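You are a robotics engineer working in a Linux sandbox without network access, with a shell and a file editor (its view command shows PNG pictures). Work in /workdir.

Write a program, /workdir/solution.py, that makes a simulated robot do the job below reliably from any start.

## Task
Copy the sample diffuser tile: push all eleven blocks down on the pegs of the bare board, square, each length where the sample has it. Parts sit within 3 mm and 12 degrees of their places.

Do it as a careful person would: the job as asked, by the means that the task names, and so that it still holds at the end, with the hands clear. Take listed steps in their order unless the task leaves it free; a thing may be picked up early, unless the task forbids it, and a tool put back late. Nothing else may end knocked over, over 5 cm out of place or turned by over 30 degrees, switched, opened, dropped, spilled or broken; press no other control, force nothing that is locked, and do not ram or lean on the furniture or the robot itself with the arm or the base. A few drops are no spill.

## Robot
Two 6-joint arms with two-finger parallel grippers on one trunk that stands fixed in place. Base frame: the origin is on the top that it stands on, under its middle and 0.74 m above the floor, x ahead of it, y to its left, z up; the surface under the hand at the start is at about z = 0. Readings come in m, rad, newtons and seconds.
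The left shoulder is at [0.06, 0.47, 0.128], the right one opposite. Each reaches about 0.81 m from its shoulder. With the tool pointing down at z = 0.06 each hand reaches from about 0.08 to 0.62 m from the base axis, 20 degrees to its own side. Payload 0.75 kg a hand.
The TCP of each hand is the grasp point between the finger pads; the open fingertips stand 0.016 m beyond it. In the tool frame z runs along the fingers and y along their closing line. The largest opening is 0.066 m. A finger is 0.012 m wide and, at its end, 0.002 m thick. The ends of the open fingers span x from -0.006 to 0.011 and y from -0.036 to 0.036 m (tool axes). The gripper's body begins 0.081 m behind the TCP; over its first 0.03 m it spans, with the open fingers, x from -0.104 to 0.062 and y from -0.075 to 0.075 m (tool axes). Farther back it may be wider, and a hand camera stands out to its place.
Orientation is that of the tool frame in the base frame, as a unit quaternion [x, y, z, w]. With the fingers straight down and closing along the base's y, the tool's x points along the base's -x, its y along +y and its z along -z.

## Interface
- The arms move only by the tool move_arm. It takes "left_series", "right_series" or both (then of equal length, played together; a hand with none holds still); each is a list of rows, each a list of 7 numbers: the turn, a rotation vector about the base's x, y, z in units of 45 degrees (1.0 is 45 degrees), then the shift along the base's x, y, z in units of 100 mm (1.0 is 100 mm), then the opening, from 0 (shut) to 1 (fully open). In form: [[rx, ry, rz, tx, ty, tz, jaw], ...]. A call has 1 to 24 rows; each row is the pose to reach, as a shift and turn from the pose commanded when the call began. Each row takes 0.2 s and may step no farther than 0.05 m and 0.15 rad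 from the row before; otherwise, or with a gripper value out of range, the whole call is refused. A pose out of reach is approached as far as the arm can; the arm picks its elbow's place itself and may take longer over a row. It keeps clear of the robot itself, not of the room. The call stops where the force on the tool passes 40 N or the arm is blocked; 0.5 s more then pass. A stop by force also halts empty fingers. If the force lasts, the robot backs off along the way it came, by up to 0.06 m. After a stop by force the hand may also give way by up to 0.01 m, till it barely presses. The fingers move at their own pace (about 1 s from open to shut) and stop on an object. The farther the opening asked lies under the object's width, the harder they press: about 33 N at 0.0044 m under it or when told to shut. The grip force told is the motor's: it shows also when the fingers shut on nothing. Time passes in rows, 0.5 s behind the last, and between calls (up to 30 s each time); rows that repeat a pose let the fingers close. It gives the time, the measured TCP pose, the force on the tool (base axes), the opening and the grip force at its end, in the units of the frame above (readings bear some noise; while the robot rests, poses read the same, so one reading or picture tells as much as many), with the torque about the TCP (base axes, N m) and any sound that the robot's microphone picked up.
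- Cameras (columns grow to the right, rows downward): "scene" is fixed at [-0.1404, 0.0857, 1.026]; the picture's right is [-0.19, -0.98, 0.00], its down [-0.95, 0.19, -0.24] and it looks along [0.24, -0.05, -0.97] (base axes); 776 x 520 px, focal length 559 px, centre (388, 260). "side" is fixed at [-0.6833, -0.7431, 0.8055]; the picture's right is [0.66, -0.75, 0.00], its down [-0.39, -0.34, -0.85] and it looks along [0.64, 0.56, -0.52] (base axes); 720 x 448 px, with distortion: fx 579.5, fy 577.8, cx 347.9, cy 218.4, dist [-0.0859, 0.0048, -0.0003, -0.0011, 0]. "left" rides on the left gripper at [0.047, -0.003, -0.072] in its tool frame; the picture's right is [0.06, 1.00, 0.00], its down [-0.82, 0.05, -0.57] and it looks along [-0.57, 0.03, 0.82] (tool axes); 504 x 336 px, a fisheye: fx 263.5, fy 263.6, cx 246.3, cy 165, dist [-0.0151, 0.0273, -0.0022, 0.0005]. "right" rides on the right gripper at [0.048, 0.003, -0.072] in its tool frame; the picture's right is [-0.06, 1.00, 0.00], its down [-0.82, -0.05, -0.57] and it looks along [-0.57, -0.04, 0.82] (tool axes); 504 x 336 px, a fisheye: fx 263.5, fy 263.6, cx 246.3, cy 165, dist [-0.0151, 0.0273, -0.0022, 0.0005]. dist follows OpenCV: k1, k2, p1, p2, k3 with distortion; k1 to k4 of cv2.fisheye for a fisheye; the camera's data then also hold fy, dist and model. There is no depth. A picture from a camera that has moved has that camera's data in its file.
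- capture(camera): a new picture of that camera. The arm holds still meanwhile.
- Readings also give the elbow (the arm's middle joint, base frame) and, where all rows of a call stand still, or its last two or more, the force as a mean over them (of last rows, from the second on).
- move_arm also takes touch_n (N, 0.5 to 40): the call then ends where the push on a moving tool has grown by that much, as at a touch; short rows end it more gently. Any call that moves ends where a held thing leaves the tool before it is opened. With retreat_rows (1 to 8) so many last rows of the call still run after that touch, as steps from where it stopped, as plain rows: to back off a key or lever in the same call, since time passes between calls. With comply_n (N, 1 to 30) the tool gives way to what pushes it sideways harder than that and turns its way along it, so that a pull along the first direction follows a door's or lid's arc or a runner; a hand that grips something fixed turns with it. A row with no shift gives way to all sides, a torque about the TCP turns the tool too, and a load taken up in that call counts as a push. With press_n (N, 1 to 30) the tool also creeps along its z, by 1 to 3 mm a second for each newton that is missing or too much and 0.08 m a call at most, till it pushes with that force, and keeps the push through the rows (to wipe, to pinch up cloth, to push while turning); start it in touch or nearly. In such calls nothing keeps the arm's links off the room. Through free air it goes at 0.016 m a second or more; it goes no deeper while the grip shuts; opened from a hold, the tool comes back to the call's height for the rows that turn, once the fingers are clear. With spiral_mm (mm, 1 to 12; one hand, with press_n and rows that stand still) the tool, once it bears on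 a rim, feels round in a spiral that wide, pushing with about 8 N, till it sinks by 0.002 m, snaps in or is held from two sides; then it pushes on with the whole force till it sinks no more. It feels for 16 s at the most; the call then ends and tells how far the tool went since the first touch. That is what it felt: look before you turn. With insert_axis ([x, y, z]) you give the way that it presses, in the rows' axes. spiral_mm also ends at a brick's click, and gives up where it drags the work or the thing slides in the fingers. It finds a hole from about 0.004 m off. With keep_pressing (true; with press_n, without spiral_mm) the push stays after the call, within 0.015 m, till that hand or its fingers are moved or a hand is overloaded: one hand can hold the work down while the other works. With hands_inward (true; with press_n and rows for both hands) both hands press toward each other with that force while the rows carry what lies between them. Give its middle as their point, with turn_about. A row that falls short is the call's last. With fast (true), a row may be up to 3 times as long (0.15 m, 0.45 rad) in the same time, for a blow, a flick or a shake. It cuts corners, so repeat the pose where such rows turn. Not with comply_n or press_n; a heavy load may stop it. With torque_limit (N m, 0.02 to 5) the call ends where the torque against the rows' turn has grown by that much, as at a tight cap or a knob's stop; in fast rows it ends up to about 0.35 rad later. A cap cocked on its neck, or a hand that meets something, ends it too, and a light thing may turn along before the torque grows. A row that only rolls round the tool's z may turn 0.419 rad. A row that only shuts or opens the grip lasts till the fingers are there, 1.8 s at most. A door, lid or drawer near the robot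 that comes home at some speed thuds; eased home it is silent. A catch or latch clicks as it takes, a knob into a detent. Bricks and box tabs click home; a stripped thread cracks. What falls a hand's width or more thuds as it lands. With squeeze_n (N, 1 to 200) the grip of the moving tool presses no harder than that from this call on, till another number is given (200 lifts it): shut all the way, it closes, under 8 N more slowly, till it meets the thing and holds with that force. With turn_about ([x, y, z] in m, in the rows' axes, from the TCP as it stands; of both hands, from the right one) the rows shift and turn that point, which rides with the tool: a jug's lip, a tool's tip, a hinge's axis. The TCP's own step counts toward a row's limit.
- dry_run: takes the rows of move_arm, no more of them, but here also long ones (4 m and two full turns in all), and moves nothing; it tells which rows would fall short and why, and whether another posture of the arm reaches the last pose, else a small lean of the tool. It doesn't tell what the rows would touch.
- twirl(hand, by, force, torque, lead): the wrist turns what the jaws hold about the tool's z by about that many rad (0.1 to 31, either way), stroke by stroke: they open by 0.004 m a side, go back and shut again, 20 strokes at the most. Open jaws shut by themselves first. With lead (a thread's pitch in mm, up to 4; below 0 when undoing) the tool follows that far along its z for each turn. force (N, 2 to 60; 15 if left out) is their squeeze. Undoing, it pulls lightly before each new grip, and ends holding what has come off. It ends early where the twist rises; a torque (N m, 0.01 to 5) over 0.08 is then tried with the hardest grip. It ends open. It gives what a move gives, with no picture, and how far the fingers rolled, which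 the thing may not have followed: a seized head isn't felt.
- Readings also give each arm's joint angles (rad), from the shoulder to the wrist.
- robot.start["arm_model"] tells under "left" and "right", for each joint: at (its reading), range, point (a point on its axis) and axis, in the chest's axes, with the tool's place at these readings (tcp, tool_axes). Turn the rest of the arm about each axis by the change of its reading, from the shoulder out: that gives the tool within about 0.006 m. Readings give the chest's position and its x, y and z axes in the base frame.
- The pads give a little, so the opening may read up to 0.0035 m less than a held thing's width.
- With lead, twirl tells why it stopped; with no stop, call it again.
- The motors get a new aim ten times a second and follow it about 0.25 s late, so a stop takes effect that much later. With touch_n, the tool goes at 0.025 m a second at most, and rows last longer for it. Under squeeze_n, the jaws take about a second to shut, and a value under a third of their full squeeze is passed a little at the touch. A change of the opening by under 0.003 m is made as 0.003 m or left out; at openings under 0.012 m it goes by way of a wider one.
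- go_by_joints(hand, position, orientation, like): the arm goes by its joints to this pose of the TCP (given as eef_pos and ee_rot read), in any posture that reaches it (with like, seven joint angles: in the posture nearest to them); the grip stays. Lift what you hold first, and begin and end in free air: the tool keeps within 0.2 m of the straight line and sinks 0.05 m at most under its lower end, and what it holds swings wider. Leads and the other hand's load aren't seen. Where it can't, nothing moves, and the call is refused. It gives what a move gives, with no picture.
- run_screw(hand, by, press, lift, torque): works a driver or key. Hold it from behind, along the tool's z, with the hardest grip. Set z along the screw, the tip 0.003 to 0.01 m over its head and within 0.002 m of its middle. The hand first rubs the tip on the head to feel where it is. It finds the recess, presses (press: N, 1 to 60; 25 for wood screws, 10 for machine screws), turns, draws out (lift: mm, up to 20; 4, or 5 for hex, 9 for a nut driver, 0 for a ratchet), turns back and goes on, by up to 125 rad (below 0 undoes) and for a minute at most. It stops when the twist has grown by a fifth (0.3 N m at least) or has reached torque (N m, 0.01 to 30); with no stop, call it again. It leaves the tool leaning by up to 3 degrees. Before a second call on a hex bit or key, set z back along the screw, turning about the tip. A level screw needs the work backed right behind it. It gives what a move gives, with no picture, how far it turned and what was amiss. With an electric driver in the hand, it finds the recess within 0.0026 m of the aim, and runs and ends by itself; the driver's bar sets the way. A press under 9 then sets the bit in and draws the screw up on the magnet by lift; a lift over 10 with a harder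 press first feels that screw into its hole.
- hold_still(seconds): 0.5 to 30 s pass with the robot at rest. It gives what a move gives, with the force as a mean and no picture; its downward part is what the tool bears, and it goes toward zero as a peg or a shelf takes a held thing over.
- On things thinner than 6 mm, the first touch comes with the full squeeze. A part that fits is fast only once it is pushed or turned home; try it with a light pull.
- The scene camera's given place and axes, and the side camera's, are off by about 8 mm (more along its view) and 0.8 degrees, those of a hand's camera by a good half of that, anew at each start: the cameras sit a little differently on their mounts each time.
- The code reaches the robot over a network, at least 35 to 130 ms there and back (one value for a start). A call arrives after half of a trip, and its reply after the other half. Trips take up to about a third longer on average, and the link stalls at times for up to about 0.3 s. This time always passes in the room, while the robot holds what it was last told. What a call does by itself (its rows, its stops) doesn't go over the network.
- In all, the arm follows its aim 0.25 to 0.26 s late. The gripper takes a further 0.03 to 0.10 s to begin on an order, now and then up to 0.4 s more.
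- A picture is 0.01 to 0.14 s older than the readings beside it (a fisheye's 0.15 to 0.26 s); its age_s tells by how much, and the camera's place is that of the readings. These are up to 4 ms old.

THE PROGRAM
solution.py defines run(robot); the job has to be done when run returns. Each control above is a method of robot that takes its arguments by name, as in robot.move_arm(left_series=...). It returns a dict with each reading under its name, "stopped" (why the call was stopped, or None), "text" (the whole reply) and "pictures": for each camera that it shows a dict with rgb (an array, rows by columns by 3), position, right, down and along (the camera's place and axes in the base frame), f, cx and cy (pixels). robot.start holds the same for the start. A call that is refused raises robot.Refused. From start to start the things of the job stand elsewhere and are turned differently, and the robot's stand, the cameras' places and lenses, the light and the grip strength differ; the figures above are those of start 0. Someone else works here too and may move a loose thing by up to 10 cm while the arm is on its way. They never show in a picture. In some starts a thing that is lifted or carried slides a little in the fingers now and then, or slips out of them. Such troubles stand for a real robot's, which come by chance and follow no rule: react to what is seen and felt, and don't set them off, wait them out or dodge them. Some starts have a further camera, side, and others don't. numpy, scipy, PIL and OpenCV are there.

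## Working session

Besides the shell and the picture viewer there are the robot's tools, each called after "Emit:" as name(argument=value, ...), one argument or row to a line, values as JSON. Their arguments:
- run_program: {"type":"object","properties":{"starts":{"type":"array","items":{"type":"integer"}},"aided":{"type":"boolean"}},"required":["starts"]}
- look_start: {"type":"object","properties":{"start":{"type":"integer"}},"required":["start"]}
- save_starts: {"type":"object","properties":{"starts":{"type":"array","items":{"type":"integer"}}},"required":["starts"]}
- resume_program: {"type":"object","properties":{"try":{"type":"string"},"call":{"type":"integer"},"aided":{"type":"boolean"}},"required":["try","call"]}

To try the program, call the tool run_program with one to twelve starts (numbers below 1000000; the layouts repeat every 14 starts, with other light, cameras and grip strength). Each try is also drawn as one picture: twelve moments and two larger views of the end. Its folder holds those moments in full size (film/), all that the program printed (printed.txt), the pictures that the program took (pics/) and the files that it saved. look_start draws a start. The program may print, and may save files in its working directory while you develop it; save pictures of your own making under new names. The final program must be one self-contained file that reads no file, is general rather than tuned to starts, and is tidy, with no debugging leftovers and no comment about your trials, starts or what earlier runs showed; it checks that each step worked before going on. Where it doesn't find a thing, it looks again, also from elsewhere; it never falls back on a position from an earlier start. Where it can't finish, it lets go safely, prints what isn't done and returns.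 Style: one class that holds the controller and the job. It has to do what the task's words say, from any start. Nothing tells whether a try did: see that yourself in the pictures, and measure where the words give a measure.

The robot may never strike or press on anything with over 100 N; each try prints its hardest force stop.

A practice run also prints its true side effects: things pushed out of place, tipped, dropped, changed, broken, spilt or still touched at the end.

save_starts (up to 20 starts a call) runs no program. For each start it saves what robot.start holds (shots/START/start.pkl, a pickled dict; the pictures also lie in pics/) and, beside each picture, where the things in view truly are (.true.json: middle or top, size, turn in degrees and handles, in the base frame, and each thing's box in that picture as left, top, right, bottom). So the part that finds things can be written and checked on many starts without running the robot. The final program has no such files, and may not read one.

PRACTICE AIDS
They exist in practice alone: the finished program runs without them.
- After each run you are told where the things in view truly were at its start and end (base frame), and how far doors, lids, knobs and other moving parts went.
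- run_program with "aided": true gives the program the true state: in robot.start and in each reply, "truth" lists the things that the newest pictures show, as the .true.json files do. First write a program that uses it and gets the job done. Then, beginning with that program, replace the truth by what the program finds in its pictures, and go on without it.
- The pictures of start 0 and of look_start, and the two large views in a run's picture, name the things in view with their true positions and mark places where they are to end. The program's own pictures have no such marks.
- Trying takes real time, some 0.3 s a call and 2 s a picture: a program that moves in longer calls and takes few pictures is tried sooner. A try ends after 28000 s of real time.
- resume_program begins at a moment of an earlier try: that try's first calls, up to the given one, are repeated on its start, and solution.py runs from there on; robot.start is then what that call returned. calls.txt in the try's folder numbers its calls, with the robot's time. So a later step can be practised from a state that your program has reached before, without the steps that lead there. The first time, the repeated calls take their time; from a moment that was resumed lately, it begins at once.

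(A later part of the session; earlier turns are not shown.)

```bash
cd /workdir; cat src/c_job.py src/d_look.py
```

```text
# --------------------------------------------------------------------------------------------- the robot

class TileBuilder:
    """The controller of both arms and the job. A step that fails raises RuntimeError and is tried anew."""

    def __init__(self, robot):
        self.robot = robot
        self.arms = [self.make_arm('left', 1), self.make_arm('right', -1)]
        self.take_readings(robot.start)
        self.scene = Record(T=camera_pose(robot.start['pictures']['scene']), white=None)
        self.board = None
        self.pattern, self.seated = {}, {}  # by cell: the length that belongs there, the block that is there
        self.loose, self.sample, self.sign, self.carton = [], [], [], []

    def make_arm(self, name, side):
        start = self.robot.start
        model, chest = start['arm_model'][name], frame(start['chest axes'], start['chest position'])
        at, limits, points, axes = (np.array(model[key])[JOINTS] for key in ('at', 'range', 'point', 'axis'))
        home = chest @ frame(model['tool_axes'], model['tcp'])
        mount = invert(home) @ camera_pose(start['pictures'][name])
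        return Record(name=name, side=side, at=at, limits=limits, points=apply(chest, points), home=home,
                      axes=axes @ chest[:3, :3].T / np.linalg.norm(axes, axis=1, keepdims=True),
                      told_mount=mount, mount=None, white=None, jaw=1.0, held=None, grip=None,
                      aim=at, friction=np.c_[SAG, PLAY], sightings=[], tried=[],
                      doubt=np.array([np.diag([0.008 ** 2, (0.3 * play) ** 2]) for play in PLAY]))

    # ----------------------------------------------------------------------------------------- moving

    def take_readings(self, reply):
        for arm in self.arms:
            arm.q = np.array(reply[arm.name + '_joint angles'])[JOINTS]
            arm.opening = reply[arm.name + '_gripper_width']
            arm.force = np.array(reply[arm.name + '_contact_force'])

    def misreading(self, arm, q):
        """By how much the true joint angles exceed their readings near q, as the pictures have shown."""
        if not arm.sightings:
            return 0 * q
        places, errors = (np.array(column) for column in zip(*arm.sightings))
        apart = (((np.vstack([q, places[-1]])[:, None] - places) * (1, 1, 1, 1, 1, 0.3)) ** 2).sum(2)
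        weights = 1 / (apart + 0.2 ** 2) ** 2
        usual = weights @ errors / weights.sum(1, keepdims=True)
        return usual[:-1] + (errors[-1] - usual[-1]) * np.exp(-apart[:-1, -1:] / 0.4 ** 2)

    def joints(self, arm):
        return arm.q + self.misreading(arm, arm.q[None])[0]

    def tool(self, arm):
        """Where the tool truly is."""
        return forward(arm, self.joints(arm)[None])[0][0]

    def rows(self, arm, aims):
        poses = forward(arm, np.vstack([arm.aim, aims]))[0]
        change = gap(poses[1:], poses[0])
        for before, turn in zip(change[:, 3:], change[1:, 3:]):
            if before @ turn < -2:  # past half a turn: keep counting the same way round
                turn *= 1 - 2 * np.pi / np.linalg.norm(turn)
        rows = np.c_[change[:, 3:] / (np.pi / 4), 10 * change[:, :3], np.full(len(change), arm.jaw)]
        return {arm.name + '_series': rows.tolist()}

    def play(self, arm, aims, **options):
        """Command a series of joint aims. Returns whether the series ran to its end."""
        poses = forward(arm, np.vstack([arm.aim, aims]))[0]
        counts = 1 + (strides(gap(poses[1:], poses[:-1])) / 1.4).astype(int)
        aims = np.concatenate([np.linspace(a, b, n + 1)[1:] for a, b, n in zip([arm.aim, *aims], aims, counts)])
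        for first in range(0, len(aims), 24):
            reply = self.robot.move_arm(**self.rows(arm, aims[first:first + 24]), **options)
            self.take_readings(reply)
            arm.aim = aims[first:first + 24][-1]
            whole = not reply['stopped'] and 'out of reach' not in reply['text']
            if options or not whole:
                self.reset_aim(arm)
            if arm.held and arm.opening < 0.8 * SIDE:
                arm.held, arm.jaw = None, OPENING / FULL_OPENING
                raise RuntimeError('the block slipped out of the hand')
            if not whole:
                return False
        return True

    def reset_aim(self, arm):
        """Command a known pose that keeps the arm where it is, for the rows that follow to count from."""
        for arm.aim in (arm.q + arm.friction[:, 0], arm.q):
            T = forward(arm, arm.aim[None])[0][0]
            try:
                return self.take_readings(self.robot.go_by_joints(
                    hand=arm.name, position=T[:3, 3].tolist(), like=np.insert(arm.aim, 2, 0).tolist(),
                    orientation=Rotation.from_matrix(T[:3, :3]).as_quat().tolist()))
            except self.robot.Refused:
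                arm.doubt[:, 0, 0] += PLAY ** 2

    def follow(self, arm, path, free=True):
        """Take the joint readings along a path, aiming beyond it by the lag that friction causes."""
        lag, way, aims = arm.aim - arm.q, np.zeros(6), []
        for step, q in zip(np.diff(np.vstack([arm.q, path]), axis=0), path):
            moving = np.minimum(np.abs(step) / 0.001, 1)
            way += moving * (np.sign(step) - way)
            lag = lag + moving * (arm.friction[:, 0] + np.sign(step) * arm.friction[:, 1] - lag)
            aims.append(q + lag)
        arm.doubt[:, 0, 0] += (0.01 * np.linalg.norm(path[-1] - arm.q)) ** 2 + (0.2 * SCATTER) ** 2
        if not self.play(arm, np.array(aims + aims[-1:])):
            raise RuntimeError(f'the {arm.name} arm was stopped on its way')
        for j in np.flatnonzero((np.abs(way) > 0.9) & (free and np.linalg.norm(arm.force) < 10)):
            h = np.array([1, way[j]])
            gain = arm.doubt[j] @ h / (h @ arm.doubt[j] @ h + SCATTER[j] ** 2)
            arm.friction[j] += gain * (arm.aim[j] - arm.q[j] - h @ arm.friction[j])
            arm.doubt[j] -= np.outer(gain, h @ arm.doubt[j])
        arm.friction = np.clip(arm.friction, np.c_[SAG - 0.02, 0.4 * PLAY], np.c_[SAG + 0.02, 2 * PLAY])

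    def readings_for(self, arm, poses):
        """The joint readings that put the true tool at these poses, in steps as short as rows."""
        poses = in_steps(np.concatenate([self.tool(arm)[None], poses]))
        path = [self.joints(arm)]
        for T in poses:
            q, reached = inverse(arm, T[None], path[-1], 0)
            if not reached[0]:
                raise RuntimeError(f'the way is out of reach of the {arm.name} arm')
            path.append(q[0])
        return path[1:] - self.misreading(arm, np.array(path[1:]))

    def glide(self, arm, *poses):
        self.follow(arm, self.readings_for(arm, np.array(poses)))

    def nudge(self, arm, goal, point, slack, free=True):
        """A small move toward a tool pose, by just those joints that gain more than their scatter costs.

        The slack tells what errors matter, in the turn and in the place of the given point.
        """
        (T,), (J,) = forward(arm, self.joints(arm)[None])
        lever, wanted = point - T[:3, 3], gap(goal, T)
        J[:3] += np.cross(J[3:].T, lever).T
        wanted[:3] += np.cross(wanted[3:], lever)
        J, wanted = J / slack[:, None], wanted / slack
        steps = []
        for used in itertools.product((0, 1), repeat=6):
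            step = np.linalg.lstsq(J * used, wanted, rcond=None)[0]
            steps.append((((J @ step - wanted) ** 2).sum() + ((J * used * SCATTER) ** 2).sum(), step))
        step = min(steps[1:], key=lambda pair: pair[0])[1]
        count = 1 + int(np.abs(step).max() / 0.04)
        self.follow(arm, arm.q + np.outer(np.arange(1, count + 1) / count, step), free)

    def set_opening(self, arm, opening):
        arm.jaw = opening / FULL_OPENING
        self.play(arm, np.array([arm.aim] * 3))

    def bodies(self):
        return self.tile() + self.loose + self.scenery()

    def scenery(self):
        return self.sample + self.sign + self.carton

    def tile(self):
        return [self.board, *self.seated.values()] if self.board else []

    def route(self, arm, start, goal, load=None, without=None):
        """Tool poses from start to goal that pass round the robot and low over all else, with a load."""
        ends = inverse(arm, np.array([start, goal]))[0]
        points = gripper_points(FULL_OPENING)
        if load is not None:
            points = np.concatenate([points, load - SLIDE * start[2, :3]])
        along, way = np.linspace(0, 1, 41)[:, None], goal[:3, 3] - start[:3, 3]
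        poses = forward(arm, ends[0] + along * (ends[1] - ends[0]))[0]
        poses[:, :3, 3] = start[:3, 3] + along * way
        bulges = grid([0, 0.03, 0.06, 0.1], np.arange(-0.09, 0.1, 0.03), [0]).reshape(-1, 3)
        choices = pose(bulges[:, None] * np.sin(np.pi * along)) @ poses
        crowding = (np.maximum(0.07 - room(arm, choices, points), 0) ** 3).mean(1)
        poses = choices[(crowding + 1e-3 * (bulges ** 2).sum(1)).argmin()]
        places = apply(poses, points)
        lack = (relief([b for b in self.bodies() if b is not without], 0.018)(places) - places[..., 2]).max(1)
        needed = maximum_filter1d(poses[:, 2, 3] + lack + CLEARANCE, 5)
        height = np.maximum(poses[:, 2, 3], needed)
        poses[:, 2, 3] = np.minimum(np.maximum.accumulate(height), np.maximum.accumulate(height[::-1])[::-1])
        return np.concatenate([poses, [goal]])

    def travel(self, arm, goal):
        load = apply(arm.grip @ invert(arm.held.T), corners(arm.held)) if arm.held else None
        self.glide(arm, *self.route(arm, self.tool(arm), goal, load))

    def make_way(self, arm=None):
        """Park the arms other than this one."""
        for other in self.arms:
            if other is not arm and np.linalg.norm(gap(rest_pose(other), self.tool(other))[:3]) > 0.05:
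                self.travel(other, rest_pose(other))

    # ---------------------------------------------------------------------------------------- looking

    def capture(self, camera):
        return self.robot.capture(camera=camera)['pictures'][camera]

    def locate(self, view, doubt, reaches, slide):
        """Fit the camera and the map to a picture; if they match badly, begin again from the best slide."""
        tile, bodies = self.tile(), self.tile() + self.loose
        groups = [([body], middle(body), spread(0.0002, yaw=1)) for body in tile[1:]]
        groups += [([body], middle(body), spread(0.003, 0.003 * body.tumbled, 4 * body.tumbled, 4))
                   for body in self.loose]
        groups += [(tile, middle(self.board), spread(0.001, yaw=0.4)), (None, view.T[:3, 3], doubt)]
        before, camera, best = [body.T for body in bodies], view.T, None
        for wide in (False, True):
            for body, T in zip(bodies, before):
                body.T = T
            view.T = camera
            if wide:
                view.T = invert(best_slide(view, bodies, slide)) @ camera
            edges = fit(view, bodies, groups, (16, 10, 6, 3, 2) if wide else reaches)
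            if best is None or share(edges.found) > share(best[0].found) + 0.05:
                best = edges, view.T, [(body.T, body.seen) for body in bodies]
            if share(edges.found) > 0.85:
                break
        view.edges, view.T, results = best
        view.match = share(view.edges.found)
        view.tile_match = share(view.edges.found[view.edges.owner < len(tile)])
        for body, old, (new, body.seen) in zip(bodies, before, results):
            body.T = new if view.match > 0.45 and (body.seen > 0.55 or body in tile) else old
        for cell, body in self.seated.items():
            body.T = on_table(*apply(self.board.T, CELLS)[cell, :2], yaw_of(body.T)) @ pose(PLATE[2] * UP)

    def hand_view(self, arm):
        """A hand camera's view, without the fingers."""
        picture = self.capture(arm.name)
        if arm.mount is None:
            arm.mount = calibrate_mount([picture, self.robot.start['pictures'][arm.name]], arm.told_mount,
                                        arm.opening)
        view = make_view(picture, self.tool(arm) @ arm.mount, arm.white)
        arm.white = view.white
        for side in (1, -1):
            line = finger_line(arm.opening, side, np.arange(0, len(FINGER) - 0.9, 0.25))
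            cover(view, project(picture, apply(invert(arm.mount), line)))
        return view

    def look(self, arm):
        """Take a hand picture. It corrects the hand's pose, the map and the hold on the block."""
        whole = self.hand_view(arm)
        view = Record(**vars(whole))
        if arm.held:
            arm.held.T = self.tool(arm) @ arm.grip
            spots = pixels(view, apply(arm.held.T, outline(arm.held, view, 8)[0]))
            cover(view, cv2.convexHull(np.float32(spots))[:, 0])
        moved = np.linalg.norm(arm.q - arm.sightings[-1][0]) if arm.sightings else 1
        doubt = min(1, 0.15 + 2 * moved) * spread(0.01, 0.008, 2.5, 2.5)
        self.locate(view, doubt, (16, 10, 6, 3, 2) if moved > 0.1 else (6, 3, 2), 0.02 if arm.sightings else 0.06)
        view.q = arm.q
        if view.match > 0.45:
            self.note_sighting(arm, view)
        if arm.held:
            self.measure_hold(arm, whole)
        return view

    def note_sighting(self, arm, view):
        true = inverse(arm, (view.T @ invert(arm.mount))[None], view.q)[0][0]
        arm.sightings = [old for old in arm.sightings if np.linalg.norm(old[0] - view.q) > 0.1]
        arm.sightings.append((view.q, true - view.q))

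    def measure_hold(self, arm, view):
        """Find how the held block sits between the pads, also after it has slid or swung."""
        view.T, to_tool = arm.mount, invert(self.tool(arm))
        behind = [Record(**{**vars(other), 'T': to_tool @ other.T}) for other in self.tile() + self.loose]
        body, before = block(arm.held.kind, None), between_pads(arm.grip)
        freedom = np.r_[0.002, 0.0004, 0.002, np.array([0.5, 3, 0.5]) * DEGREE]

        def refit(start, others, reaches):
            body.T = start
            found = fit(view, others + [body], [([body], PAD * UP, freedom)], reaches).found.sum()
            moved = np.linalg.norm(corners(body) - corners(block(body.kind, before)), axis=1).mean()
            return Record(merit=body.seen - 6 * min(moved, 0.03), seen=body.seen, found=found, grip=body.T)

        best = refit(before, behind, (5, 3, 2))
        if best.seen < 0.8:
            slides = grid([-0.005, 0, 0.005], [0], np.arange(-0.008, 0.017, 0.004), [0],
                          np.arange(-30, 31, 10) * DEGREE, [0]).reshape(-1, 6)
            other = max((refit(start, [], (10, 5, 2)) for start in shifted(before, slides, PAD * UP)),
                        key=lambda result: result.merit)
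            other = refit(between_pads(other.grip), behind, (5, 3, 2))
            best = other if other.merit > best.merit + 0.05 and other.found > best.found + 10 else best
        arm.held.seen, arm.grip = best.seen, best.grip if best.seen > 0.5 else before

    def overviews(self):
        """Views of the whole table: the scene camera's with the arms out of the way, then each hand's."""
        self.make_way()
        view = make_view(self.capture('scene'), self.scene.T, self.scene.white)
        self.scene.white = view.white
        yield view
        for arm in self.arms:
            self.make_way(arm)
            self.travel(arm, pose((0.2, 0.12 * arm.side, 0.27)) @ DOWN)
            yield self.hand_view(arm)

    def take_stock(self, view):
        """Strike blocks off the map where a picture shows bare table, and add those that it shows anew."""
        self.loose = [body for body in self.loose if body.tumbled or rim_votes(view, body, 0.006).mean() > -0.3]
        self.add_flat(view, False, 0.8)
        if self.pattern:
            self.add_flat(view, True, 0.8)
            for kind in self.lacking():
                body = find_tumbled(view, kind, self.tile(), self.loose, self.scenery())
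                if body and body.seen > 0.8:
                    self.add(view, body)
            self.add_flat(view, True, 0.65)
        self.add_flat(view, False, 0.6)

    def add_flat(self, view, lying, needed):
        """Add lacking blocks that stand or lie on the table, if so much of their outline is seen."""
        found = []
        for kind in self.lacking():
            size = (LENGTH[kind], SIDE, SIDE) if lying else (SIDE, SIDE, LENGTH[kind])
            attitudes = QUARTERS[:1 + (LENGTH[kind] < SIDE)] @ laid(kind) if lying else QUARTERS[:1]
            found += [(score, block(kind, T @ attitude)) for score, T in footprints(view, kind, size, self.bodies(), 6)
                      for attitude in attitudes if score > 0.7]
        for _, body in sorted(found, key=lambda pair: -pair[0]):
            if body.kind in self.lacking() and vacant(middle(body), self.bodies(), 0.014):
                fit(view, self.tile() + self.loose + [body], [([body], middle(body), spread(0.004, yaw=15))],
                    (8, 4, 2, 2))
                if body.seen > needed and rim_votes(view, body, 0.005).mean() > 0.3:
                    self.add(view, body)

    def add(self, view, body):
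        body.doubtful = np.linalg.norm(middle(body) - view.T[:3, 3]) > 0.25
        body.hole_unknown = not standing(body)
        self.loose.append(body)

    def lacking(self):
        """The lengths of which fewer blocks are known than the sample has."""
        known = [body.kind for body in self.loose + list(self.seated.values()) + [arm.held for arm in self.arms]
                 if body]
        return [kind for kind in LENGTH if known.count(kind) < list(self.pattern.values()).count(kind)
                or not self.pattern]

    def search(self):
        """Look from close by for blocks that are lacking: on the board, then all over the table."""
        for station, arm in itertools.product((None, *STATIONS), self.arms[::-1]):
            if self.lacking():
                self.take_stock(self.view_from(arm, *station) if station else self.view_board(arm))

    def view_from(self, arm, place, yaw, lean):
        """A hand's view from a place on its own side."""
        self.make_way(arm)
        place = pose(np.multiply(place, (1, arm.side, 1)), yaw * arm.side * DEGREE * UP)
        self.travel(arm, place @ pose(rotation=(0, -lean * DEGREE, 0)) @ DOWN)
        return self.look(arm)

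    def view_board(self, arm):
        """A hand's view of the board and, behind it, of the sample."""
        self.make_way(arm)
        self.travel(arm, pose(self.board.T[:3, 3] + (-0.01, 0.03 * arm.side, 0.2), (0, 12 * DEGREE, 0)) @ DOWN)
        view = self.look(arm)
        if view.match < 0.45:
            raise RuntimeError('the hand does not see the board')
        return view

    def map_scenery(self, views):
        """Map the sign from the first of the views that shows it, and the carton from the best."""
        known, pattern = [self.board] + self.sample, [body.kind for body in self.sample[1:]]
        self.sign = next(filter(None, (find_sign(view, pattern, known) for view in views)), [])
        score, T = max((footprints(view, 'card', CARTON, known + self.sign, 1, 0.005)[0] for view in views),
                       key=lambda pair: pair[0])
        self.carton = [box('card', np.add(CARTON, (0.04, 0.04, 0.02)), T)] * int(score > 0.4)
        self.loose = [body for body in self.loose if vacant(middle(body), self.scenery(), 0)]

    def survey(self):
        """Map the board, the blocks and the things about them, and read the sample."""
        for overview in self.overviews():
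            score, T = footprints(overview, 'beige', PLATE, [], 1, 0.003)[0]
            if score > 0.6:
                break
        else:
            raise RuntimeError('the bare board is not to be seen')
        self.board, self.loose, self.sign, self.carton = box('beige', PLATE, T), [], [], []
        fit(overview, [self.board], [([self.board], middle(self.board), spread(0.005, yaw=5))])
        self.sample = find_sample(overview, [self.board])
        self.map_scenery([overview])
        self.take_stock(overview)

        self.board.pegs = list(range(len(CELLS)))
        views, shade = [], np.zeros(len(CELLS))
        for arm in self.arms:
            views.append(self.view_board(arm))
            shade += peg_shade(views[-1], self.board)
        self.board.pegs.remove(shade.argmin())
        self.centre_map(views, overview)
        self.map_scenery([overview] + [self.view_from(arm, *AHEAD) for arm in self.arms[::-1]])

        for view in [overview] + views:
            fit(view, self.sample, [(None, middle(self.sample[0]), spread(0.005, 0.002, 0.3, 2))])
        kinds = [body.kind for body in read_tile([overview] + views, self.sample[0].T)[1][1:]]
        if LENGTH[kinds[shade.argmin()]] > LENGTH[kinds[::-1][shade.argmin()]]:
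            kinds.reverse()
        self.pattern = {cell: kinds[cell] for cell in self.board.pegs}

    def centre_map(self, views, overview):
        """Shift the map, which the scene camera drew, to where the hands place it on average."""
        errors = [gap(forward(arm, view.q[None])[0][0], view.T @ invert(arm.mount))[:3]
                  for arm, view in zip(self.arms, views)]
        shift = pose(np.mean(errors, 0) * (1, 1, 0))
        for thing in self.bodies() + views + [overview, self.scene]:
            thing.T = shift @ thing.T
        for arm, view in zip(self.arms, views):
            self.note_sighting(arm, view)

    def find_board(self, view):
        """Fit the map to an overview; if the board has been moved, find it again. Tells if it is seen."""
        camera, tile, results = view.T, self.tile(), []
        self.locate(view, spread(0.005, 0.005, 0.5, 0.5), (8, 4, 2), 0.02)
        if view.tile_match > 0.7:
            return True
        view.T, yaw = camera, yaw_of(self.board.T)
        for _, T in [(0, self.board.T)] + footprints(view, 'kit', PLATE, self.scenery(), 2, 0.004):
            self.move_tile(on_table(*T[:2, 3], yaw + wrapped(yaw_of(T) - yaw)))
            self.move_tile(best_slide(view, tile, 0.036, 25) @ self.board.T)
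            edges = fit(view, tile, [(tile, middle(self.board), spread(0.01, yaw=8))])
            results.append((share(edges.found), self.board.T))
        match, T = max(results, key=lambda pair: pair[0])
        self.move_tile(T)
        return match > 0.55

    def move_tile(self, T):
        motion = T @ invert(self.board.T)
        for body in self.tile():
            body.T = motion @ body.T
```

```bash
cd /workdir; cat src/e_work.py
```

```text
    # --------------------------------------------------------------------------------------- planning

    def rate(self, arm, poses, others, margin, lift):
        """What speaks against each tool pose; infinite if it is out of reach or too near to something."""
        gripper, costs = gripper_points(OPENING), np.full(poses.shape[:-2], np.inf)
        points = apply(poses, gripper)
        clear = (points[..., 2] - relief(others, margin)(points)).min(-1) > 0.002
        if clear.any():
            poses, points = poses[clear], points[clear]
            q, reached = inverse(arm, poses)
            high, reached_high = inverse(arm, raised(poses, lift), q)
            spare = (points[..., 2] - relief(others, margin + 0.008)(points)).min(1)
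            own = np.minimum(*[room(arm, raised(poses, height), gripper) for height in (0, lift)])
            stretched = np.maximum(0.8 - np.minimum(q[:, 2], high[:, 2]), 0)
            cramped = np.maximum(np.maximum(q[:, 2] - 2.45, 0.6 - np.minimum(q[:, 4], high[:, 4])), 0)
            tries = sum(strides(gap(poses, T)) < 0.8 for T in arm.tried)
            cost = (4 * stretched + 10 * cramped + 100 * np.maximum(0.055 - own, 0)
                    + 200 * np.clip(0.008 - spare, 0, 0.01) + 0.2 * np.abs(q[:, 5]) + 3 * tries)
            costs[clear] = np.where(reached & reached_high & (cramped < 0.3) & (own > 0) & (tries < 3), cost, np.inf)
        return costs

    def others(self, body):
        return [other for other in self.bodies() if other is not body]

    def moves(self, body, targets, leans, seating):
        """For each target pose of a block, the ways to get it there, cheapest first."""
        lift = max([LENGTH[other.kind] for other in self.seated.values()] + [0.03]) + 0.02
        sets, set_costs = holds_on(body.kind, leans)
        shorts, tips = np.transpose(LOOSER[:1] if seating else LOOSER)
        holds = sets[:, :, None] @ pose(PAD * UP, np.outer(tips, (DEGREE, 0, 0))) @ pose(np.outer(-PAD - shorts, UP))
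        pick_margin, margin = (0.005, 0.001) if seating else (0.002, 0.01)
        ways, others = [[] for _ in targets], self.others(body)
        for arm in self.arms:
            picks = self.rate(arm, unrolled(body) @ holds, others, pick_margin, 0.07) + 400 * shorts + abs(tips) / 4
            picks, looser = picks.min(2) + set_costs[:, None], picks.argmin(2)
            for k in picks.min(1).argsort()[:min(np.isfinite(picks).any(1).sum(), 9)]:
                ends = targets[:, None] @ sets[k]
                costs = picks[k, :, None] + self.rate(arm, ends, others, margin, lift)[:, None]
                for n, i, j in np.argwhere(np.isfinite(costs)):
                    ways[n].append(Record(cost=costs[n, i, j], arm=arm, block=body, hold=holds[k, i, looser[k, i]],
                                          cell=None, end=ends[n, j], target=ends[n, j] @ invert(sets[k, i])))
        return [sorted(options, key=lambda move: move.cost) for options in ways]

    def open_places(self, body, lying):
        """Poses for a block on open table, and how little they suit."""
        spots = grid(np.arange(0.06, 0.42, 0.03), np.arange(-0.48, 0.49, 0.03), [0]).reshape(-1, 3)
        out = np.min([np.hypot(*(spots - arm.points[0])[:, :2].T) for arm in self.arms], 0)
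        reach = 0.04 + lying * LENGTH[body.kind] / 2
        costs = (30 * np.maximum(0.27 - out, 0) + 5 * np.hypot(*(spots - body.T[:3, 3])[:, :2].T)
                 + sum(~vacant(spots, self.others(body), reach + more) for more in (0.015, 0.03))
                 + sum(~vacant(spots, self.sign + self.carton, reach + more) for more in (0.04, 0.08)))
        usable = np.flatnonzero(vacant(spots, self.others(body), reach) & (out > 0.2))
        usable = usable[costs[usable].argsort()[:60]]
        yaws = np.arange(0, 2 * np.pi if lying else np.pi / 2, np.pi / 4)
        places = pose(spots[usable, None], np.outer(yaws, UP)).reshape(-1, 4, 4)
        return places @ laid(body.kind) if lying else places, np.repeat(costs[usable], len(yaws))

    def table_moves(self, body, lying, leans):
        """The best way to each open place, cheapest first."""
        places, costs = self.open_places(body, lying)
        ways = self.moves(body, places, leans, False)
        return [ways[n][0] for n in sorted(np.flatnonzero(list(map(len, ways))),
                                           key=lambda n: costs[n] + ways[n][0].cost)]

    def open_cells(self, kind):
        return [cell for cell in self.pattern if self.pattern[cell] == kind and cell not in self.seated]

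    def seatings(self, body):
        """For each cell that lacks such a block, the ways to seat it there."""
        cells = self.open_cells(body.kind)
        targets = self.board.T @ pose(CELLS[cells])
        usable = vacant(targets[:, :3, 3], [other for other in self.loose if other is not body], 0.022)
        usable &= standing(body) and not body.inverted
        ways = self.moves(body, targets, ALONG, True) if usable.any() else [[]] * len(cells)
        for cell, options in zip(cells, ways):
            for move in options:
                move.cell = cell
        return [options * int(free) for options, free in zip(ways, usable)]

    def turnings(self, body):
        """Ways to stand a lying block up, or to lay one down that stands on its head."""
        return self.table_moves(body, body.inverted, ASLANT) if body.inverted or not standing(body) else []

    def shifts(self, body):
        """Ways to set a block elsewhere, standing or lying as it does now."""
        return self.table_moves(body, not standing(body), ALONG + STEEP if standing(body) else ACROSS)

    def possible(self, move):
        """Whether the robot agrees that it can make the whole move, even a little lower and nearer to itself."""
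        self.make_way(move.arm)
        arm, margin = move.arm, 0.012 if move.cell is None else 0.002
        ends = np.array([unrolled(move.block) @ move.hold, move.end])
        inward = (arm.points[0] - ends[:, :3, 3]) * (1, 1, 0)
        pick, place = pose(margin * (inward / np.linalg.norm(inward, axis=1, keepdims=True) - UP / 2)) @ ends
        load = apply(invert(move.hold) @ invert(move.block.T), corners(move.block))
        try:
            path = self.readings_for(arm, np.concatenate([self.route(arm, self.tool(arm), pick, without=move.block),
                                                          self.route(arm, pick, place, load, move.block)]))
        except RuntimeError:
            return False
        lowest = int(np.linalg.norm(forward(arm, path)[0][:, :3, 3] - pick[:3, 3], axis=1).argmin())
        path = path[np.unique(np.r_[np.linspace(0, len(path) - 1, 23).round().astype(int), lowest])]
        return 'fall short' not in self.robot.dry_run(**self.rows(arm, path + arm.friction[:, 0]))['text']

    def helps(self, move):
        """Whether the block could be seated or turned from where this move leaves it."""
        body, here = move.block, move.block.T
        body.T = move.target
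        sequels = sum((ways[:2] for ways in self.seatings(body)), []) + self.turnings(body)[:4]
        helpful = any(map(self.possible, sequels))
        body.T = here
        return helpful

    def clearings(self, body):
        """Moves that take other blocks away from this one and from its cells, the nearest first."""
        spots = np.vstack([middle(body), apply(self.board.T, CELLS[self.open_cells(body.kind)])])

        def distance(T):
            return np.linalg.norm((spots - T[:3, 3])[:, :2], axis=1).min()

        for other in sorted(self.loose, key=lambda other: distance(other.T)):
            if other is not body and distance(other.T) < 0.14:
                yield from [move for move in self.shifts(other) if distance(move.target) > 0.15][:20]

    def proposals(self, blocks):
        """Moves that seat one of these blocks, then those that turn one, then those that make either possible."""
        ways = [self.seatings(body) for body in blocks]
        for _ in range(60):
            costs = np.array([[options[0].cost if options else 99 for options in row] for row in ways])
            i, j = min(zip(*linear_sum_assignment(costs)), key=lambda pair: costs[pair])
            if ways[i][j]:
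                yield ways[i][j].pop(0)
        for body in blocks:
            yield from self.turnings(body)[:20]
        for body in blocks:
            yield from filter(self.helps, filter(self.possible, self.shifts(body)[:100]))
        for body in blocks:
            yield from self.clearings(body)

    def next_move(self):
        """The best move for a block of the shortest length still to be seated; first for one that has fallen."""
        kind = next(filter(self.open_cells, LENGTH))
        blocks = [body for body in self.loose if body.kind == kind]
        if not blocks:
            raise RuntimeError(f'no {kind} block is to be seen')
        fallen = [body for body in blocks if body.tumbled or not vacant(middle(body), [self.board], 0.01)]
        for group in filter(None, (fallen, [body for body in blocks if body not in fallen])):
            for move in filter(self.possible, self.proposals(group)):
                return move
        raise RuntimeError(f'no {kind} block can be brought to its place')

    # ---------------------------------------------------------------------------------------- the job

    def check_block(self, view, body):
        """Make sure that a block is as the map has it, with its hole away from the hand."""
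        if body.seen < (0.8 if body.doubtful else 0.55):
            self.loose.remove(body)
            self.take_stock(view)
            raise RuntimeError(f'the {body.kind} block is not as it was')
        if not body.inverted and hole_shade(view, body) > 0.2:
            body.inverted = True
            settle(body, body.T)
            raise RuntimeError(f'the {body.kind} block is the wrong way round')

    def check_tile(self, view, latest=None):
        """Make sure that no seated block stands turned, nor the latest perched; else it counts as loose again."""
        tile = self.tile()
        seen = [body.seen for body in tile]

        def amiss(body):
            T = invert(self.board.T) @ body.T
            return abs(wrapped(yaw_of(T))) > 5 * DEGREE or T[2, 3] > PLATE[2] + 0.004

        def merit(trial, others):
            freedom = spread(0.001, 0.002 * (trial.T[2, 3] > PLATE[2] + 0.004), 1, 10)
            return fit(view, others + [trial], [([trial], middle(trial), freedom)]).found.sum()

        for index, (cell, body) in enumerate(self.seated.items(), 1):
            free = all(LENGTH[other.kind] <= LENGTH[body.kind] for other, _ in self.neighbours(cell, 1.2))
            if free and (seen[index] < 0.7 or amiss(body)) and (view.edges.owner == index).sum() > 80:
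                trials = [block(body.kind, body.T @ pose(rise * UP, yaw * DEGREE * UP))
                          for rise in {0, PEG_HEIGHT * (body is latest)} for yaw in (0, 22, 45, 68)]
                best = max(trials, key=lambda trial: merit(trial, tile[:index] + tile[index + 1:] + self.loose))
                if best.seen > 0.75 and amiss(best):
                    del self.seated[cell]
                    self.board.pegs.append(cell)
                    self.loose.append(best)
                    raise RuntimeError(f'a {body.kind} block is not square and down')

    def neighbours(self, cell, reach):
        """The seated blocks within so many widths of a cell, and the way to each."""
        return [(body, (CELLS[other] - CELLS[cell])[:2]) for other, body in self.seated.items()
                if other != cell and np.linalg.norm(CELLS[other] - CELLS[cell]) < reach * SIDE]

    def find_hole(self, arm, body):
        """Look at one end of a lying block, to learn which end is drilled."""
        body.hole_unknown, options = False, []
        for end, turn in itertools.product((body.T, other_end(body)), (-0.7, 0, 0.7)):
            x, y = end[:2, 2] / np.hypot(*end[:2, 2])
            place = apply(end, [LENGTH[body.kind] * UP])[0] + (0.07 * x, 0.07 * y, 0.1)
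            T = pose(place, (np.arctan2(-y, -x) + turn) * UP) @ DOWN
            options.append((self.rate(arm, T[None], self.bodies(), 0.01, 0)[0] + abs(turn) - 5 * end[2, 2], end, T))
        cost, end, T = min(options, key=lambda option: option[0])
        if np.isfinite(cost):
            body.T = end
            arm.tried.append(T)
            self.travel(arm, T)
            self.check_block(self.look(arm), body)

    def pick(self, arm, body, hold):
        """Grip a block, with the tool at the given pose in the block's frame."""
        arm.jaw = OPENING / FULL_OPENING
        arm.tried.append(unrolled(body) @ hold)
        self.travel(arm, raised(arm.tried[-1], 0.07))
        for _ in range(8):
            self.check_block(self.look(arm), body)
            goal = unrolled(body) @ hold
            error = gap(self.tool(arm), goal)
            off, tilt = np.linalg.norm(error[:2]), np.linalg.norm(error[3:])
            if off < 0.002 and abs(error[2]) < 0.0015 and tilt < 1.5 * DEGREE:
                break
            if error[2] < 0.006:
                self.nudge(arm, goal, goal[:3, 3], spread(0.001, 0.0007, 0.7, 0.7))
            else:
                ready = error[2] < 0.04 and off < 0.005 and tilt < 4 * DEGREE
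                self.glide(arm, raised(goal, 0 if ready else 0.03))
        if off > 0.005 or abs(error[2]) > 0.004:
            raise RuntimeError(f'the hand does not get round the {body.kind} block')
        self.set_opening(arm, 0)
        if abs(arm.opening - SIDE) > 0.004:
            self.set_opening(arm, OPENING)
            body.doubtful = True
            raise RuntimeError(f'the grip on the {body.kind} block failed')
        self.loose.remove(body)
        arm.held, arm.grip = body, between_pads(invert(self.tool(arm)) @ body.T)

    def let_go(self, arm):
        """Open the fingers and draw them up, off the block."""
        arm.held = None
        self.set_opening(arm, OPENING)
        self.glide(arm, raised(self.tool(arm), 0.05))

    def put_down(self, arm, target):
        """Set the held block on the table."""
        body = arm.held
        arm.tried.append(target @ invert(arm.grip))
        self.travel(arm, raised(target, 0.035) @ invert(arm.grip))
        for height in (0.01, -0.005):
            self.look(arm)
            self.follow(arm, self.readings_for(arm, (raised(target, height) @ invert(arm.grip))[None]), height > 0)
        self.loose.append(body)
        settle(body, target)
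        body.doubtful, body.tumbled = True, False
        self.let_go(arm)
        self.look(arm)

    def put_aside(self, arm):
        """Set the held block on open table, standing if its hold allows that."""
        arm.held.T, options = self.tool(arm) @ arm.grip, []
        for lying in (False, True):
            places, costs = self.open_places(arm.held, lying)
            places = (places[:, None] @ QUARTERS).reshape(-1, 4, 4)
            poses = places @ invert(arm.grip)
            costs = np.repeat(costs, 4) + 10 * lying + self.rate(arm, poses, self.bodies(), 0.01, 0.05)
            options += zip(costs + np.linalg.norm(gap(poses, self.tool(arm))[:, 3:], axis=1), places)
        cost, target = min(options, key=lambda pair: pair[0], default=(np.inf, None))
        if np.isinf(cost):
            raise RuntimeError('there is no room to put the block down')
        self.put_down(arm, target)

    def offset(self, arm, cell):
        """The held block's place and tilt, and its turn from square, as seen from a cell."""
        T = invert(self.board.T @ pose(CELLS[cell])) @ self.tool(arm) @ arm.grip
        return Record(place=T[:2, 3], height=T[2, 3], tilt=np.linalg.norm(T[:2, 2]), yaw=wrapped(yaw_of(T)), T=T)

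    def sight(self, arm, cell):
        """The offset after a new look."""
        view = self.look(arm)
        if view.tile_match < 0.55:
            raise RuntimeError('the board is not where it was')
        self.check_tile(view)
        now = self.offset(arm, cell)
        if arm.held.seen < 0.35 or now.tilt > 12 * DEGREE or self.tool(arm)[2, 2] > -0.7:
            raise RuntimeError('the block has shifted in the fingers')
        return now

    def steer(self, arm, cell, height, place=(0, 0), free=True):
        """Move the held block's foot to this height and place over a cell, upright and square."""
        now = self.offset(arm, cell)
        goal = self.board.T @ pose(CELLS[cell] + (*place, height), (yaw_of(now.T) - now.yaw) * UP)
        foot = (self.tool(arm) @ arm.grip)[:3, 3]
        self.nudge(arm, goal @ invert(arm.grip), foot, spread(0.0004, 0.001, 0.6, 0.3), free)

    def lower(self, arm, cell):
        """Bring the held block down past the tops of its neighbours and of its peg, lined up above each."""
        near = [(LENGTH[body.kind], way) for body, way in self.neighbours(cell, 1.6)]
        push, stalls, lowest = 0, 0, np.inf
        while stalls < 14:
            now = self.sight(arm, cell)
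            if now.height < PEG_HEIGHT - 0.003:
                return now
            gate = max([top for top, _ in near if top < now.height + 0.002] + [PEG_HEIGHT])
            step = 0.014 if any(top > gate for top, _ in near) else 0.06
            sides = np.array([np.sign(way) for top, way in near if top >= gate > PEG_HEIGHT] + [(0, 0)])
            place = -0.001 * (sides.max(0) + sides.min(0))
            above, off = now.height - gate, np.linalg.norm(now.place - place)
            if now.height < lowest - 0.002:
                stalls, lowest = 0, now.height
            else:
                stalls += 5 if above > 0.006 else 1
            square = max(abs(now.yaw) / 1.1, now.tilt / 2) < (1 + stalls / 14) * DEGREE
            if above > 0.006:
                push = 0
                self.steer(arm, cell, max(now.height - step, gate + 0.003), place)
            elif push < 0.012 and (above < -0.0015 or square and off < (0.0012 if push else 0.002)):
                push += 0.005
                self.steer(arm, cell, gate - push, place, False)
            else:
                push = 0
                self.steer(arm, cell, gate + 0.003, place)
        raise RuntimeError('the block does not find its peg')

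    def press_home(self, arm, cell):
        """Push the held block down on its peg till it stands on the board."""
        for _ in range(3):
            now = self.lower(arm, cell)
            for push in (0.012, 0.02):
                if np.linalg.norm(now.place) < 0.003:
                    self.steer(arm, cell, -push, now.place, False)
                    now = self.sight(arm, cell)
                    if now.height < 0.001 and np.linalg.norm(now.place) < 0.003:
                        return self.reset_aim(arm)
            self.steer(arm, cell, PEG_HEIGHT + 0.003, now.place)
        raise RuntimeError('the block does not go down on its peg')

    def seat(self, arm, cell, target):
        """Put the held block on a cell's peg, square, and see that it stays down when it is let go."""
        body = arm.held
        top = max([LENGTH[other.kind] for other in self.seated.values()] + [PEG_HEIGHT])
        arm.tried.append(target @ invert(arm.grip))
        self.travel(arm, raised(target, top + CLEARANCE + SLIDE) @ invert(arm.grip))
        self.press_home(arm, cell)
        for _ in range(3):
            if abs(self.offset(arm, cell).yaw) < 0.8 * DEGREE:
                break
            self.steer(arm, cell, 0, self.offset(arm, cell).place, False)
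            self.look(arm)
        body.T = self.tool(arm) @ arm.grip
        self.seated[cell] = body
        self.board.pegs.remove(cell)
        self.let_go(arm)
        self.check_tile(self.look(arm), body)

    def clear_hands(self):
        """Take the hands from where they start, over the things, to where they hide nothing."""
        for arm in self.arms:
            self.reset_aim(arm)
            here = self.tool(arm)
            way = [pose((0.24, here[1, 3] + 0.03 * arm.side, 0.25)) @ DOWN, rest_pose(arm)]
            lifted = raised(here, max(0.245 - here[2, 3], 0))
            self.glide(arm, *[lifted] * int(inverse(arm, lifted[None])[1][0]), *way)

    def lift_hands(self):
        """Lift the hands off whatever is under them."""
        for arm in self.arms:
            here = self.tool(arm)
            if here[2, 3] < 0.15:
                self.glide(arm, raised(here, 0.05))

    def empty_hands(self):
        for arm in self.arms:
            if arm.held:
                self.put_aside(arm)

    def recover(self):
        """Bring the map up to date and put down what a hand still holds."""
        self.lift_hands()
        for view in self.overviews():
            if self.find_board(view):
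                self.take_stock(view)
                return self.empty_hands()
        raise RuntimeError('the board is not to be seen')

    def advance(self):
        """Move one block: onto its peg if that can be done, else a stage nearer to that."""
        move = self.next_move()
        if move.block.hole_unknown:
            return self.find_hole(move.arm, move.block)
        self.pick(move.arm, move.block, move.hold)
        if move.cell is None:
            self.put_down(move.arm, move.target)
        else:
            self.seat(move.arm, move.cell, move.target)

    def attempt(self, *steps):
        """Take steps until one fails. Returns whether all of them worked."""
        try:
            for step in steps:
                step()
        except (RuntimeError, self.robot.Refused) as trouble:
            print('Trouble:', trouble)
            return False
        return True

    def build(self):
        self.attempt(self.clear_hands)
        if not any(self.attempt(self.survey, self.search) for _ in range(3)):
            print('Not done: the board and the sample could not be made out.')
        else:
            failures = 0
            for _ in range(80):
                if len(self.seated) < len(self.pattern) and failures < 8:
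                    worked = self.attempt(*[self.recover, self.search] * (failures > 0), self.advance)
                    failures = 0 if worked else failures + 1
            for kind in filter(self.open_cells, LENGTH):
                print(f'Not done: {len(self.open_cells(kind))} {kind} still to be seated.')
        any(self.attempt(self.lift_hands, self.empty_hands, self.make_way) for _ in range(3))


def run(robot):
    TileBuilder(robot).build()
```

```bash
cd /workdir; cp -r src src_v5; cat dev/ed.py; cat dev/dbg.py dev/dbg2.py; cat dev/t22.py; cat dev/brief.sh; ls dev
```

```text
def sub(path, old, new):
    path = '/workdir/' + path
    s = open(path).read()
    assert s.count(old) == 1, (path, old[:80], s.count(old))
    open(path, 'w').write(s.replace(old, new))
def cut(path, a, b, new):
    path = '/workdir/' + path
    s = open(path).read()
    i = s.index(a); j = s.index(b, i) if b else len(s)
    open(path, 'w').write(s[:i] + new + s[j:])

# ======================================================================= development only
import copy, pickle, time, traceback
np.set_printoptions(precision=2, suppress=True, linewidth=220)
U = np.array([1e3, 1e3, 1e3, 57.3, 57.3, 57.3])
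TRACE = open('trace.txt', 'w')
def note(*a):
    print(*a, file=TRACE, flush=True)

class Proxy:
    def __init__(s, robot):
        s.r = robot; s.start = robot.start; s.Refused = robot.Refused; s.log = [('start', {}, robot.start)]; s.n = 0
        s.truth = robot.start.get('truth')
    def __getattr__(s, name):
        def call(**kw):
            try:
                rep = getattr(s.r, name)(**kw)
            except s.r.Refused as e:
                note('REFUSED', name, e); raise
            s.n += 1
            s.log.append((name, kw, rep))
            if rep.get('truth'): s.truth = rep['truth']
            if rep.get('stopped'): note(s.n, 'STOPPED', rep['stopped'])
            extra = [l for l in rep['text'].split('\n') if not l.startswith(('clock', 'left_', 'right_', 'chest', 'taken', 'stops so far', 'stopped in', 'truth')) and 'joints allow' not in l and 'every row is in reach' not in l]
            if extra: note(s.n, name, [x[:150] for x in extra])
            return rep
        return call

def true_bodies(truth):
    B = []
    for t in truth:
        if 'board' in t['name']:
            B.insert(0, box('beige', PLATE, on_table(*t['centre'][:2], wrapped(np.radians(t['yaw'] + 90), np.pi))))
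        if 'block' in t['name'] and t['tilt'] < 5:
            kind = [k for k, l in LENGTH.items() if abs(l - t['size'][2]) < .002]
            if kind: B.append(block(kind[0], on_table(*t['centre'][:2], np.radians(t['yaw']))))
    return B

def draw(view, bodies, scale=2):
    im = cv2.resize(view.picture['rgb'][..., ::-1], None, fx=scale, fy=scale, interpolation=cv2.INTER_CUBIC)
    if not bodies: return im
    bodies = [Record(**{**vars(b), 'kind': 'beige' if b.kind == 'card' else b.kind}) for b in bodies]
    v = Record(**vars(view)); e = fit(v, bodies, [(None, v.T[:3, 3], spread())], (2,))
    for p, f in zip(e.spots, e.found):
        cv2.circle(im, tuple(int(x) for x in np.round(((p + .5) * scale - .5) * 16)), 16, (0, 255, 0) if f else (0, 0, 255), -1, cv2.LINE_AA, 4)
    return im

def plain(x):
    if isinstance(x, Record): return {'_r': {k: plain(v) for k, v in vars(x).items() if k != 'tag'}}
    if isinstance(x, dict): return {k: plain(v) for k, v in x.items()}
    if isinstance(x, list): return [plain(v) for v in x]
    return x

def unplain(x):
    if isinstance(x, dict) and '_r' in x: return Record(tag=object(), **{k: unplain(v) for k, v in x['_r'].items()})
    if isinstance(x, dict): return {k: unplain(v) for k, v in x.items()}
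    if isinstance(x, list): return [unplain(v) for v in x]
    return x

import os
START = int(os.getcwd().split('start')[-1]) if 'start' in os.getcwd() else -1
FORCE = []
DROPS = eval(open('/workdir/dev/drops.txt').read()).get(START, []) if os.path.exists('/workdir/dev/drops.txt') else []
SHIFTS = eval(open('/workdir/dev/shifts.txt').read()).get(START, []) if os.path.exists('/workdir/dev/shifts.txt') else []
RNG = np.random.default_rng(abs(START))
class Dev(TileBuilder):
    states = {}
    def state(s): return copy.deepcopy(plain({k: v for k, v in vars(s).items() if k not in ('robot', 'cell', 'whole')}))
    def look(s, arm):
        s.states[s.robot.n + 1] = s.state()
        t = time.process_time(); v = super().look(arm); t = time.process_time() - t
        E = gap(s.tool(arm), forward(arm, arm.q[None])[0][0]) * U
        txt = ''
        if arm.held and getattr(s, 'cell', None) is not None:
            o = s.offset(arm, s.cell)
            txt = 'off %s z %.1f tilt %.1f yaw %.1f | held %.2f foot %s' % (o.place * 1e3, o.height * 1e3, o.tilt * 57.3, o.yaw * 57.3, arm.held.seen, arm.grip[:3, 3] * 1e3)
        elif arm.held: txt = 'held %.2f foot %s low %.1f' % (arm.held.seen, arm.grip[:3, 3] * 1e3, corners(block(arm.held.kind, s.tool(arm) @ arm.grip))[:, 2].min() * 1e3)
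        elif getattr(s, 'aimed', None):
            b, h = s.aimed; txt = 'pick err %s seen %.2f hole %.2f' % (gap(s.tool(arm), unrolled(b) @ h) * U, b.seen, hole_shade(v, b))
        note(s.robot.n, arm.name[0], 'm %.2f/%d b%.2f' % (v.match, len(v.edges.found), v.tile_match), 'E', E.round(1), txt, 'F', arm.force.round(), '%.1fs' % t)
        im = draw(v, s.tile() + s.loose)
        if arm.held:
            v2 = Record(**vars(v)); v2.T = s.tool(arm) @ arm.mount
            for p in pixels(v2, apply(s.tool(arm) @ arm.grip, outline(arm.held, v2, 4)[0])):
                cv2.circle(im, tuple(int(x) for x in np.round(((p + .5) * 2 - .5) * 16)), 16, (255, 0, 255), -1, cv2.LINE_AA, 4)
        cv2.imwrite('f%03d.jpg' % s.robot.n, im)
        return v
    def steer(s, arm, cell, height, place=(0, 0), free=True):
        note('    steer %.1f %.1f z %.1f' % (place[0] * 1e3, place[1] * 1e3, height * 1e3)); super().steer(arm, cell, height, place, free)
    def take_stock(s, view):
        super().take_stock(view)
        note(s.robot.n, 'stock', [(b.kind[:2] + '-' * (not standing(b)) + '*' * b.tumbled, *(middle(b) * 1e3).round().astype(int).tolist()) for b in s.loose])
        cv2.imwrite('s%03d.jpg' % s.robot.n, draw(view, s.bodies()))
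    def survey(s):
        super().survey()
        note('pattern', ' '.join(s.pattern.get(c, '-')[:2] for c in range(12)), 'scenery', len(s.scenery()), 'carton', [b.T[:2, 3] * 1e3 for b in s.carton], 'mounts', [(a.mount - a.told_mount)[:3, 3] * 1e3 for a in s.arms])
    def next_move(s):
        for kind in list(FORCE):
            if next(filter(s.open_cells, LENGTH)) == kind and len(s.open_cells(kind)) == 1:
                FORCE.remove(kind); [b for b in s.loose if b.kind == kind][0].inverted = True
        t = time.process_time(); m = super().next_move(); c = m.cell
        note('== move', m.arm.name, m.block.kind, m.block.T[:2, 3] * 1e3, 'cell', c, 'cost %.1f' % m.cost, 'pitch %.0f' % np.degrees(np.arccos(-m.hold[2, 2])), '%.1fs' % (time.process_time() - t))
        if c is None: note('   target', m.target[:3, 3] * 1e3, 'axis', m.target[:3, 2])
        return m
    def pick(s, arm, body, hold):
        s.aimed = (body, hold); s.cell = None
        try: super().pick(arm, body, hold)
        finally: s.aimed = None
        note(s.robot.n, 'gripped', arm.opening, s.robot.log[-1][2][arm.name + '_grip_force'])
    def seat(s, arm, cell, *a):
        if len(s.seated) in DROPS:
            DROPS.remove(len(s.seated)); top = max([LENGTH[o.kind] for o in s.seated.values()] + [PEG_HEIGHT])
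            goal = raised(a[0], top + 0.035) @ invert(arm.grip)
            way = s.route(arm, s.tool(arm), goal, apply(arm.grip @ invert(arm.held.T), corners(arm.held)))
            k = int(RNG.choice([1, 2, 3, 4, 6, 10, 15, 25])); note('drop at', k)
            s.glide(arm, *way[:k + 1])
            try: s.glide(arm, shifted(s.tool(arm), np.r_[RNG.uniform(-.015, .015, 2), 0.012, RNG.uniform(-.3, .3, 3)]))
            except RuntimeError: pass
            arm.held = None; s.set_opening(arm, OPENING)
            raise RuntimeError('dropped on purpose')
        if len(s.seated) in SHIFTS:
            SHIFTS.remove(len(s.seated)); old = s.board.T
            for _ in range(200):
                r, w = RNG.uniform(.015, .1), RNG.uniform(0, 6.3)
                s.move_tile(shifted(old, np.r_[r * np.cos(w), r * np.sin(w), 0, 0, 0, RNG.uniform(-.3, .3)]))
                t = s.board.T @ invert(old) @ a[0]
                if vacant(apply(s.board.T, CELLS), s.loose + s.scenery(), 0.035).all() and np.isfinite(s.rate(arm, (t @ invert(arm.grip))[None], s.bodies(), .001, .05)[0]):
                    a = (t,); note('shift', gap(s.board.T, old) * U); break
                s.move_tile(old)
        s.cell = cell
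        try: super().seat(arm, cell, *a)
        finally: s.cell = None
        note(s.robot.n, 'seated', cell, 'seen %.2f' % s.seated[cell].seen, 'friction', arm.friction.T.ravel() * 1e3)

import builtins
def print(*a, **k):
    if 'file' not in k: note(*a)
    builtins.print(*a, **k)

def run(robot):
    r = Proxy(robot); j = Dev(r)
    try:
        j.build(); r.capture(camera='scene')
    except Exception:
        note(traceback.format_exc()); builtins.print(traceback.format_exc()[-600:])
    finally:
        pickle.dump(dict(log=r.log, states=j.states, end=j.state()), open('log.pkl', 'wb'))
from lib import *
import json
# offline: the planner on the true layouts
PAT='teal beige brown orange beige brown - teal orange beige teal beige'.split()
class Fake:
    Refused=Exception
    def __init__(s,st): s.start=st
    def dry_run(s,**k): return {'text':'every row is in reach'}
def world(s):
    st=pickle.load(open(f'../shots/{s}/start.pkl','rb'))
    tr={(x['name'],round(x['centre'][0]+.0004,2),round(x['centre'][1]+.0004,2)):x for k in range(s%14,54,14) for n in ('scene','side') if __import__('os').path.exists(f'../shots/{k}/pics/000_{n}.true.json') for x in json.load(open(f'../shots/{k}/pics/000_{n}.true.json'))['things']}
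    j=TileBuilder(Fake(st));B=true_bodies(tr.values());j.board=B[0];j.loose=B[1:]
    j.board.pegs=[c for c in range(12) if c!=6];j.pattern={c:PAT[c] for c in j.board.pegs}
    for t in tr.values():
        T=on_table(*t['centre'][:2],np.radians(t['yaw']+90))
        if 'tile' in t['name']: j.sample=[box('beige',PLATE,T)]+[block(k if k!='-' else 'beige',T@pose(c)) for k,c in zip(PAT,CELLS)]
        if 'sign' in t['name']: j.sign=[box('card',(d,SIGN_WIDTH,h),T@pose((x,0,0))) for x,d,h in SIGN_STEPS]
        if 'carton' in t['name']: j.carton=[box('card',np.add(CARTON,(.04,.04,.02)),T)]
    for a in j.arms: a.q=a.aim=inverse(a,(pose(REST*(1,a.side,1))@DOWN)[None])[0][0]
    return j
if __name__=='__main__':
  for s in range(14):
    j=world(s);out=[];t=time.time()
    try:
        while len(j.seated)<11:
            m=j.next_move();c=m.cell;q2=inverse(m.arm,(m.block.T@m.hold)[None])[0][0,2];r=room(m.arm,m.block.T@m.hold,gripper_points(OPENING));out+=['MOVE%s'%(m.block.T[:2,3]*1e3).round()]*(c is None);m.block.T=m.target
            if c is not None: j.loose.remove(m.block);j.seated[c]=m.block;j.board.pegs.remove(c)
            out.append('%s%s%d/%.1f'%(m.arm.name[0],m.block.kind[:2],np.degrees(np.arctan2(np.dot(m.hold[:3,0],UP)*-1,-m.hold[2,2])).round(),m.cost)+('(%d)'%(1e3*r) if r<.03 else '')+('[%.1f]'%q2 if q2>2.45 else ''))
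    except RuntimeError as e: out.append(str(e))
    builtins.print(s,len(j.loose),' '.join(out),'%.1f'%(time.time()-t))
#!/bin/bash
# brief.sh RUN [from to]: the trace without the routine lines
grep -v "steer\|^[0-9]* [lr] m .* off \|seated .* friction" /workdir/runs/$1/trace.txt | sed 's/ E \[[^]]*\]//; s/  */ /g; s/stopped in row/row/; s/; the commanded pose.*//' | awk '/ stock /{n=split($0,a,"\\), \\("); s=$1" stock "n":"; for(i=1;i<=n;i++) if(i==n||a[i]~/[-*]'"'"'/) s=s" "a[i]; print s; next}{print}' | sed -n "${2:-1},${3:-999}p" | cut -c1-${4:-170}
brief.sh
check.py
cmp.py
ctx.sh
dbg.py
dbg2.py
drops.txt
e1.py
e2.py
e3.py
ed.py
g1.py
g2.py
g3.py
k0.py
lib.py
mk.sh
mont.py
moves.py
plot.py
replay.py
shifts.txt
sim.py
st1.py
t1.py
t10.py
t11.py
t12.py
t13.py
t14.py
t15.py
t16.py
t17.py
t18.py
t2.py
t20.py
t21.py
t22.py
t23.py
t24.py
t25.py
t26.py
t27.py
t28.py
t3.py
t30.py
t31.py
t32.py
t4.py
t40.py
t41.py
t42.py
t43.py
t44.py
t45.py
t46.py
t47.py
t48.py
t49.py
t5.py
t50.py
t51.py
t52.py
t53.py
t54.py
t55.py
t6.py
t60.py
t61.py
t62.py
t63.py
t64.py
t65.py
t7.py
t8.py
t9.py
v0.py
v1.py
v2.py
v3.py
x0.py
x1.py
x2.py
x3.py
x4.py
x5.py
x5h.py
x6.py
```

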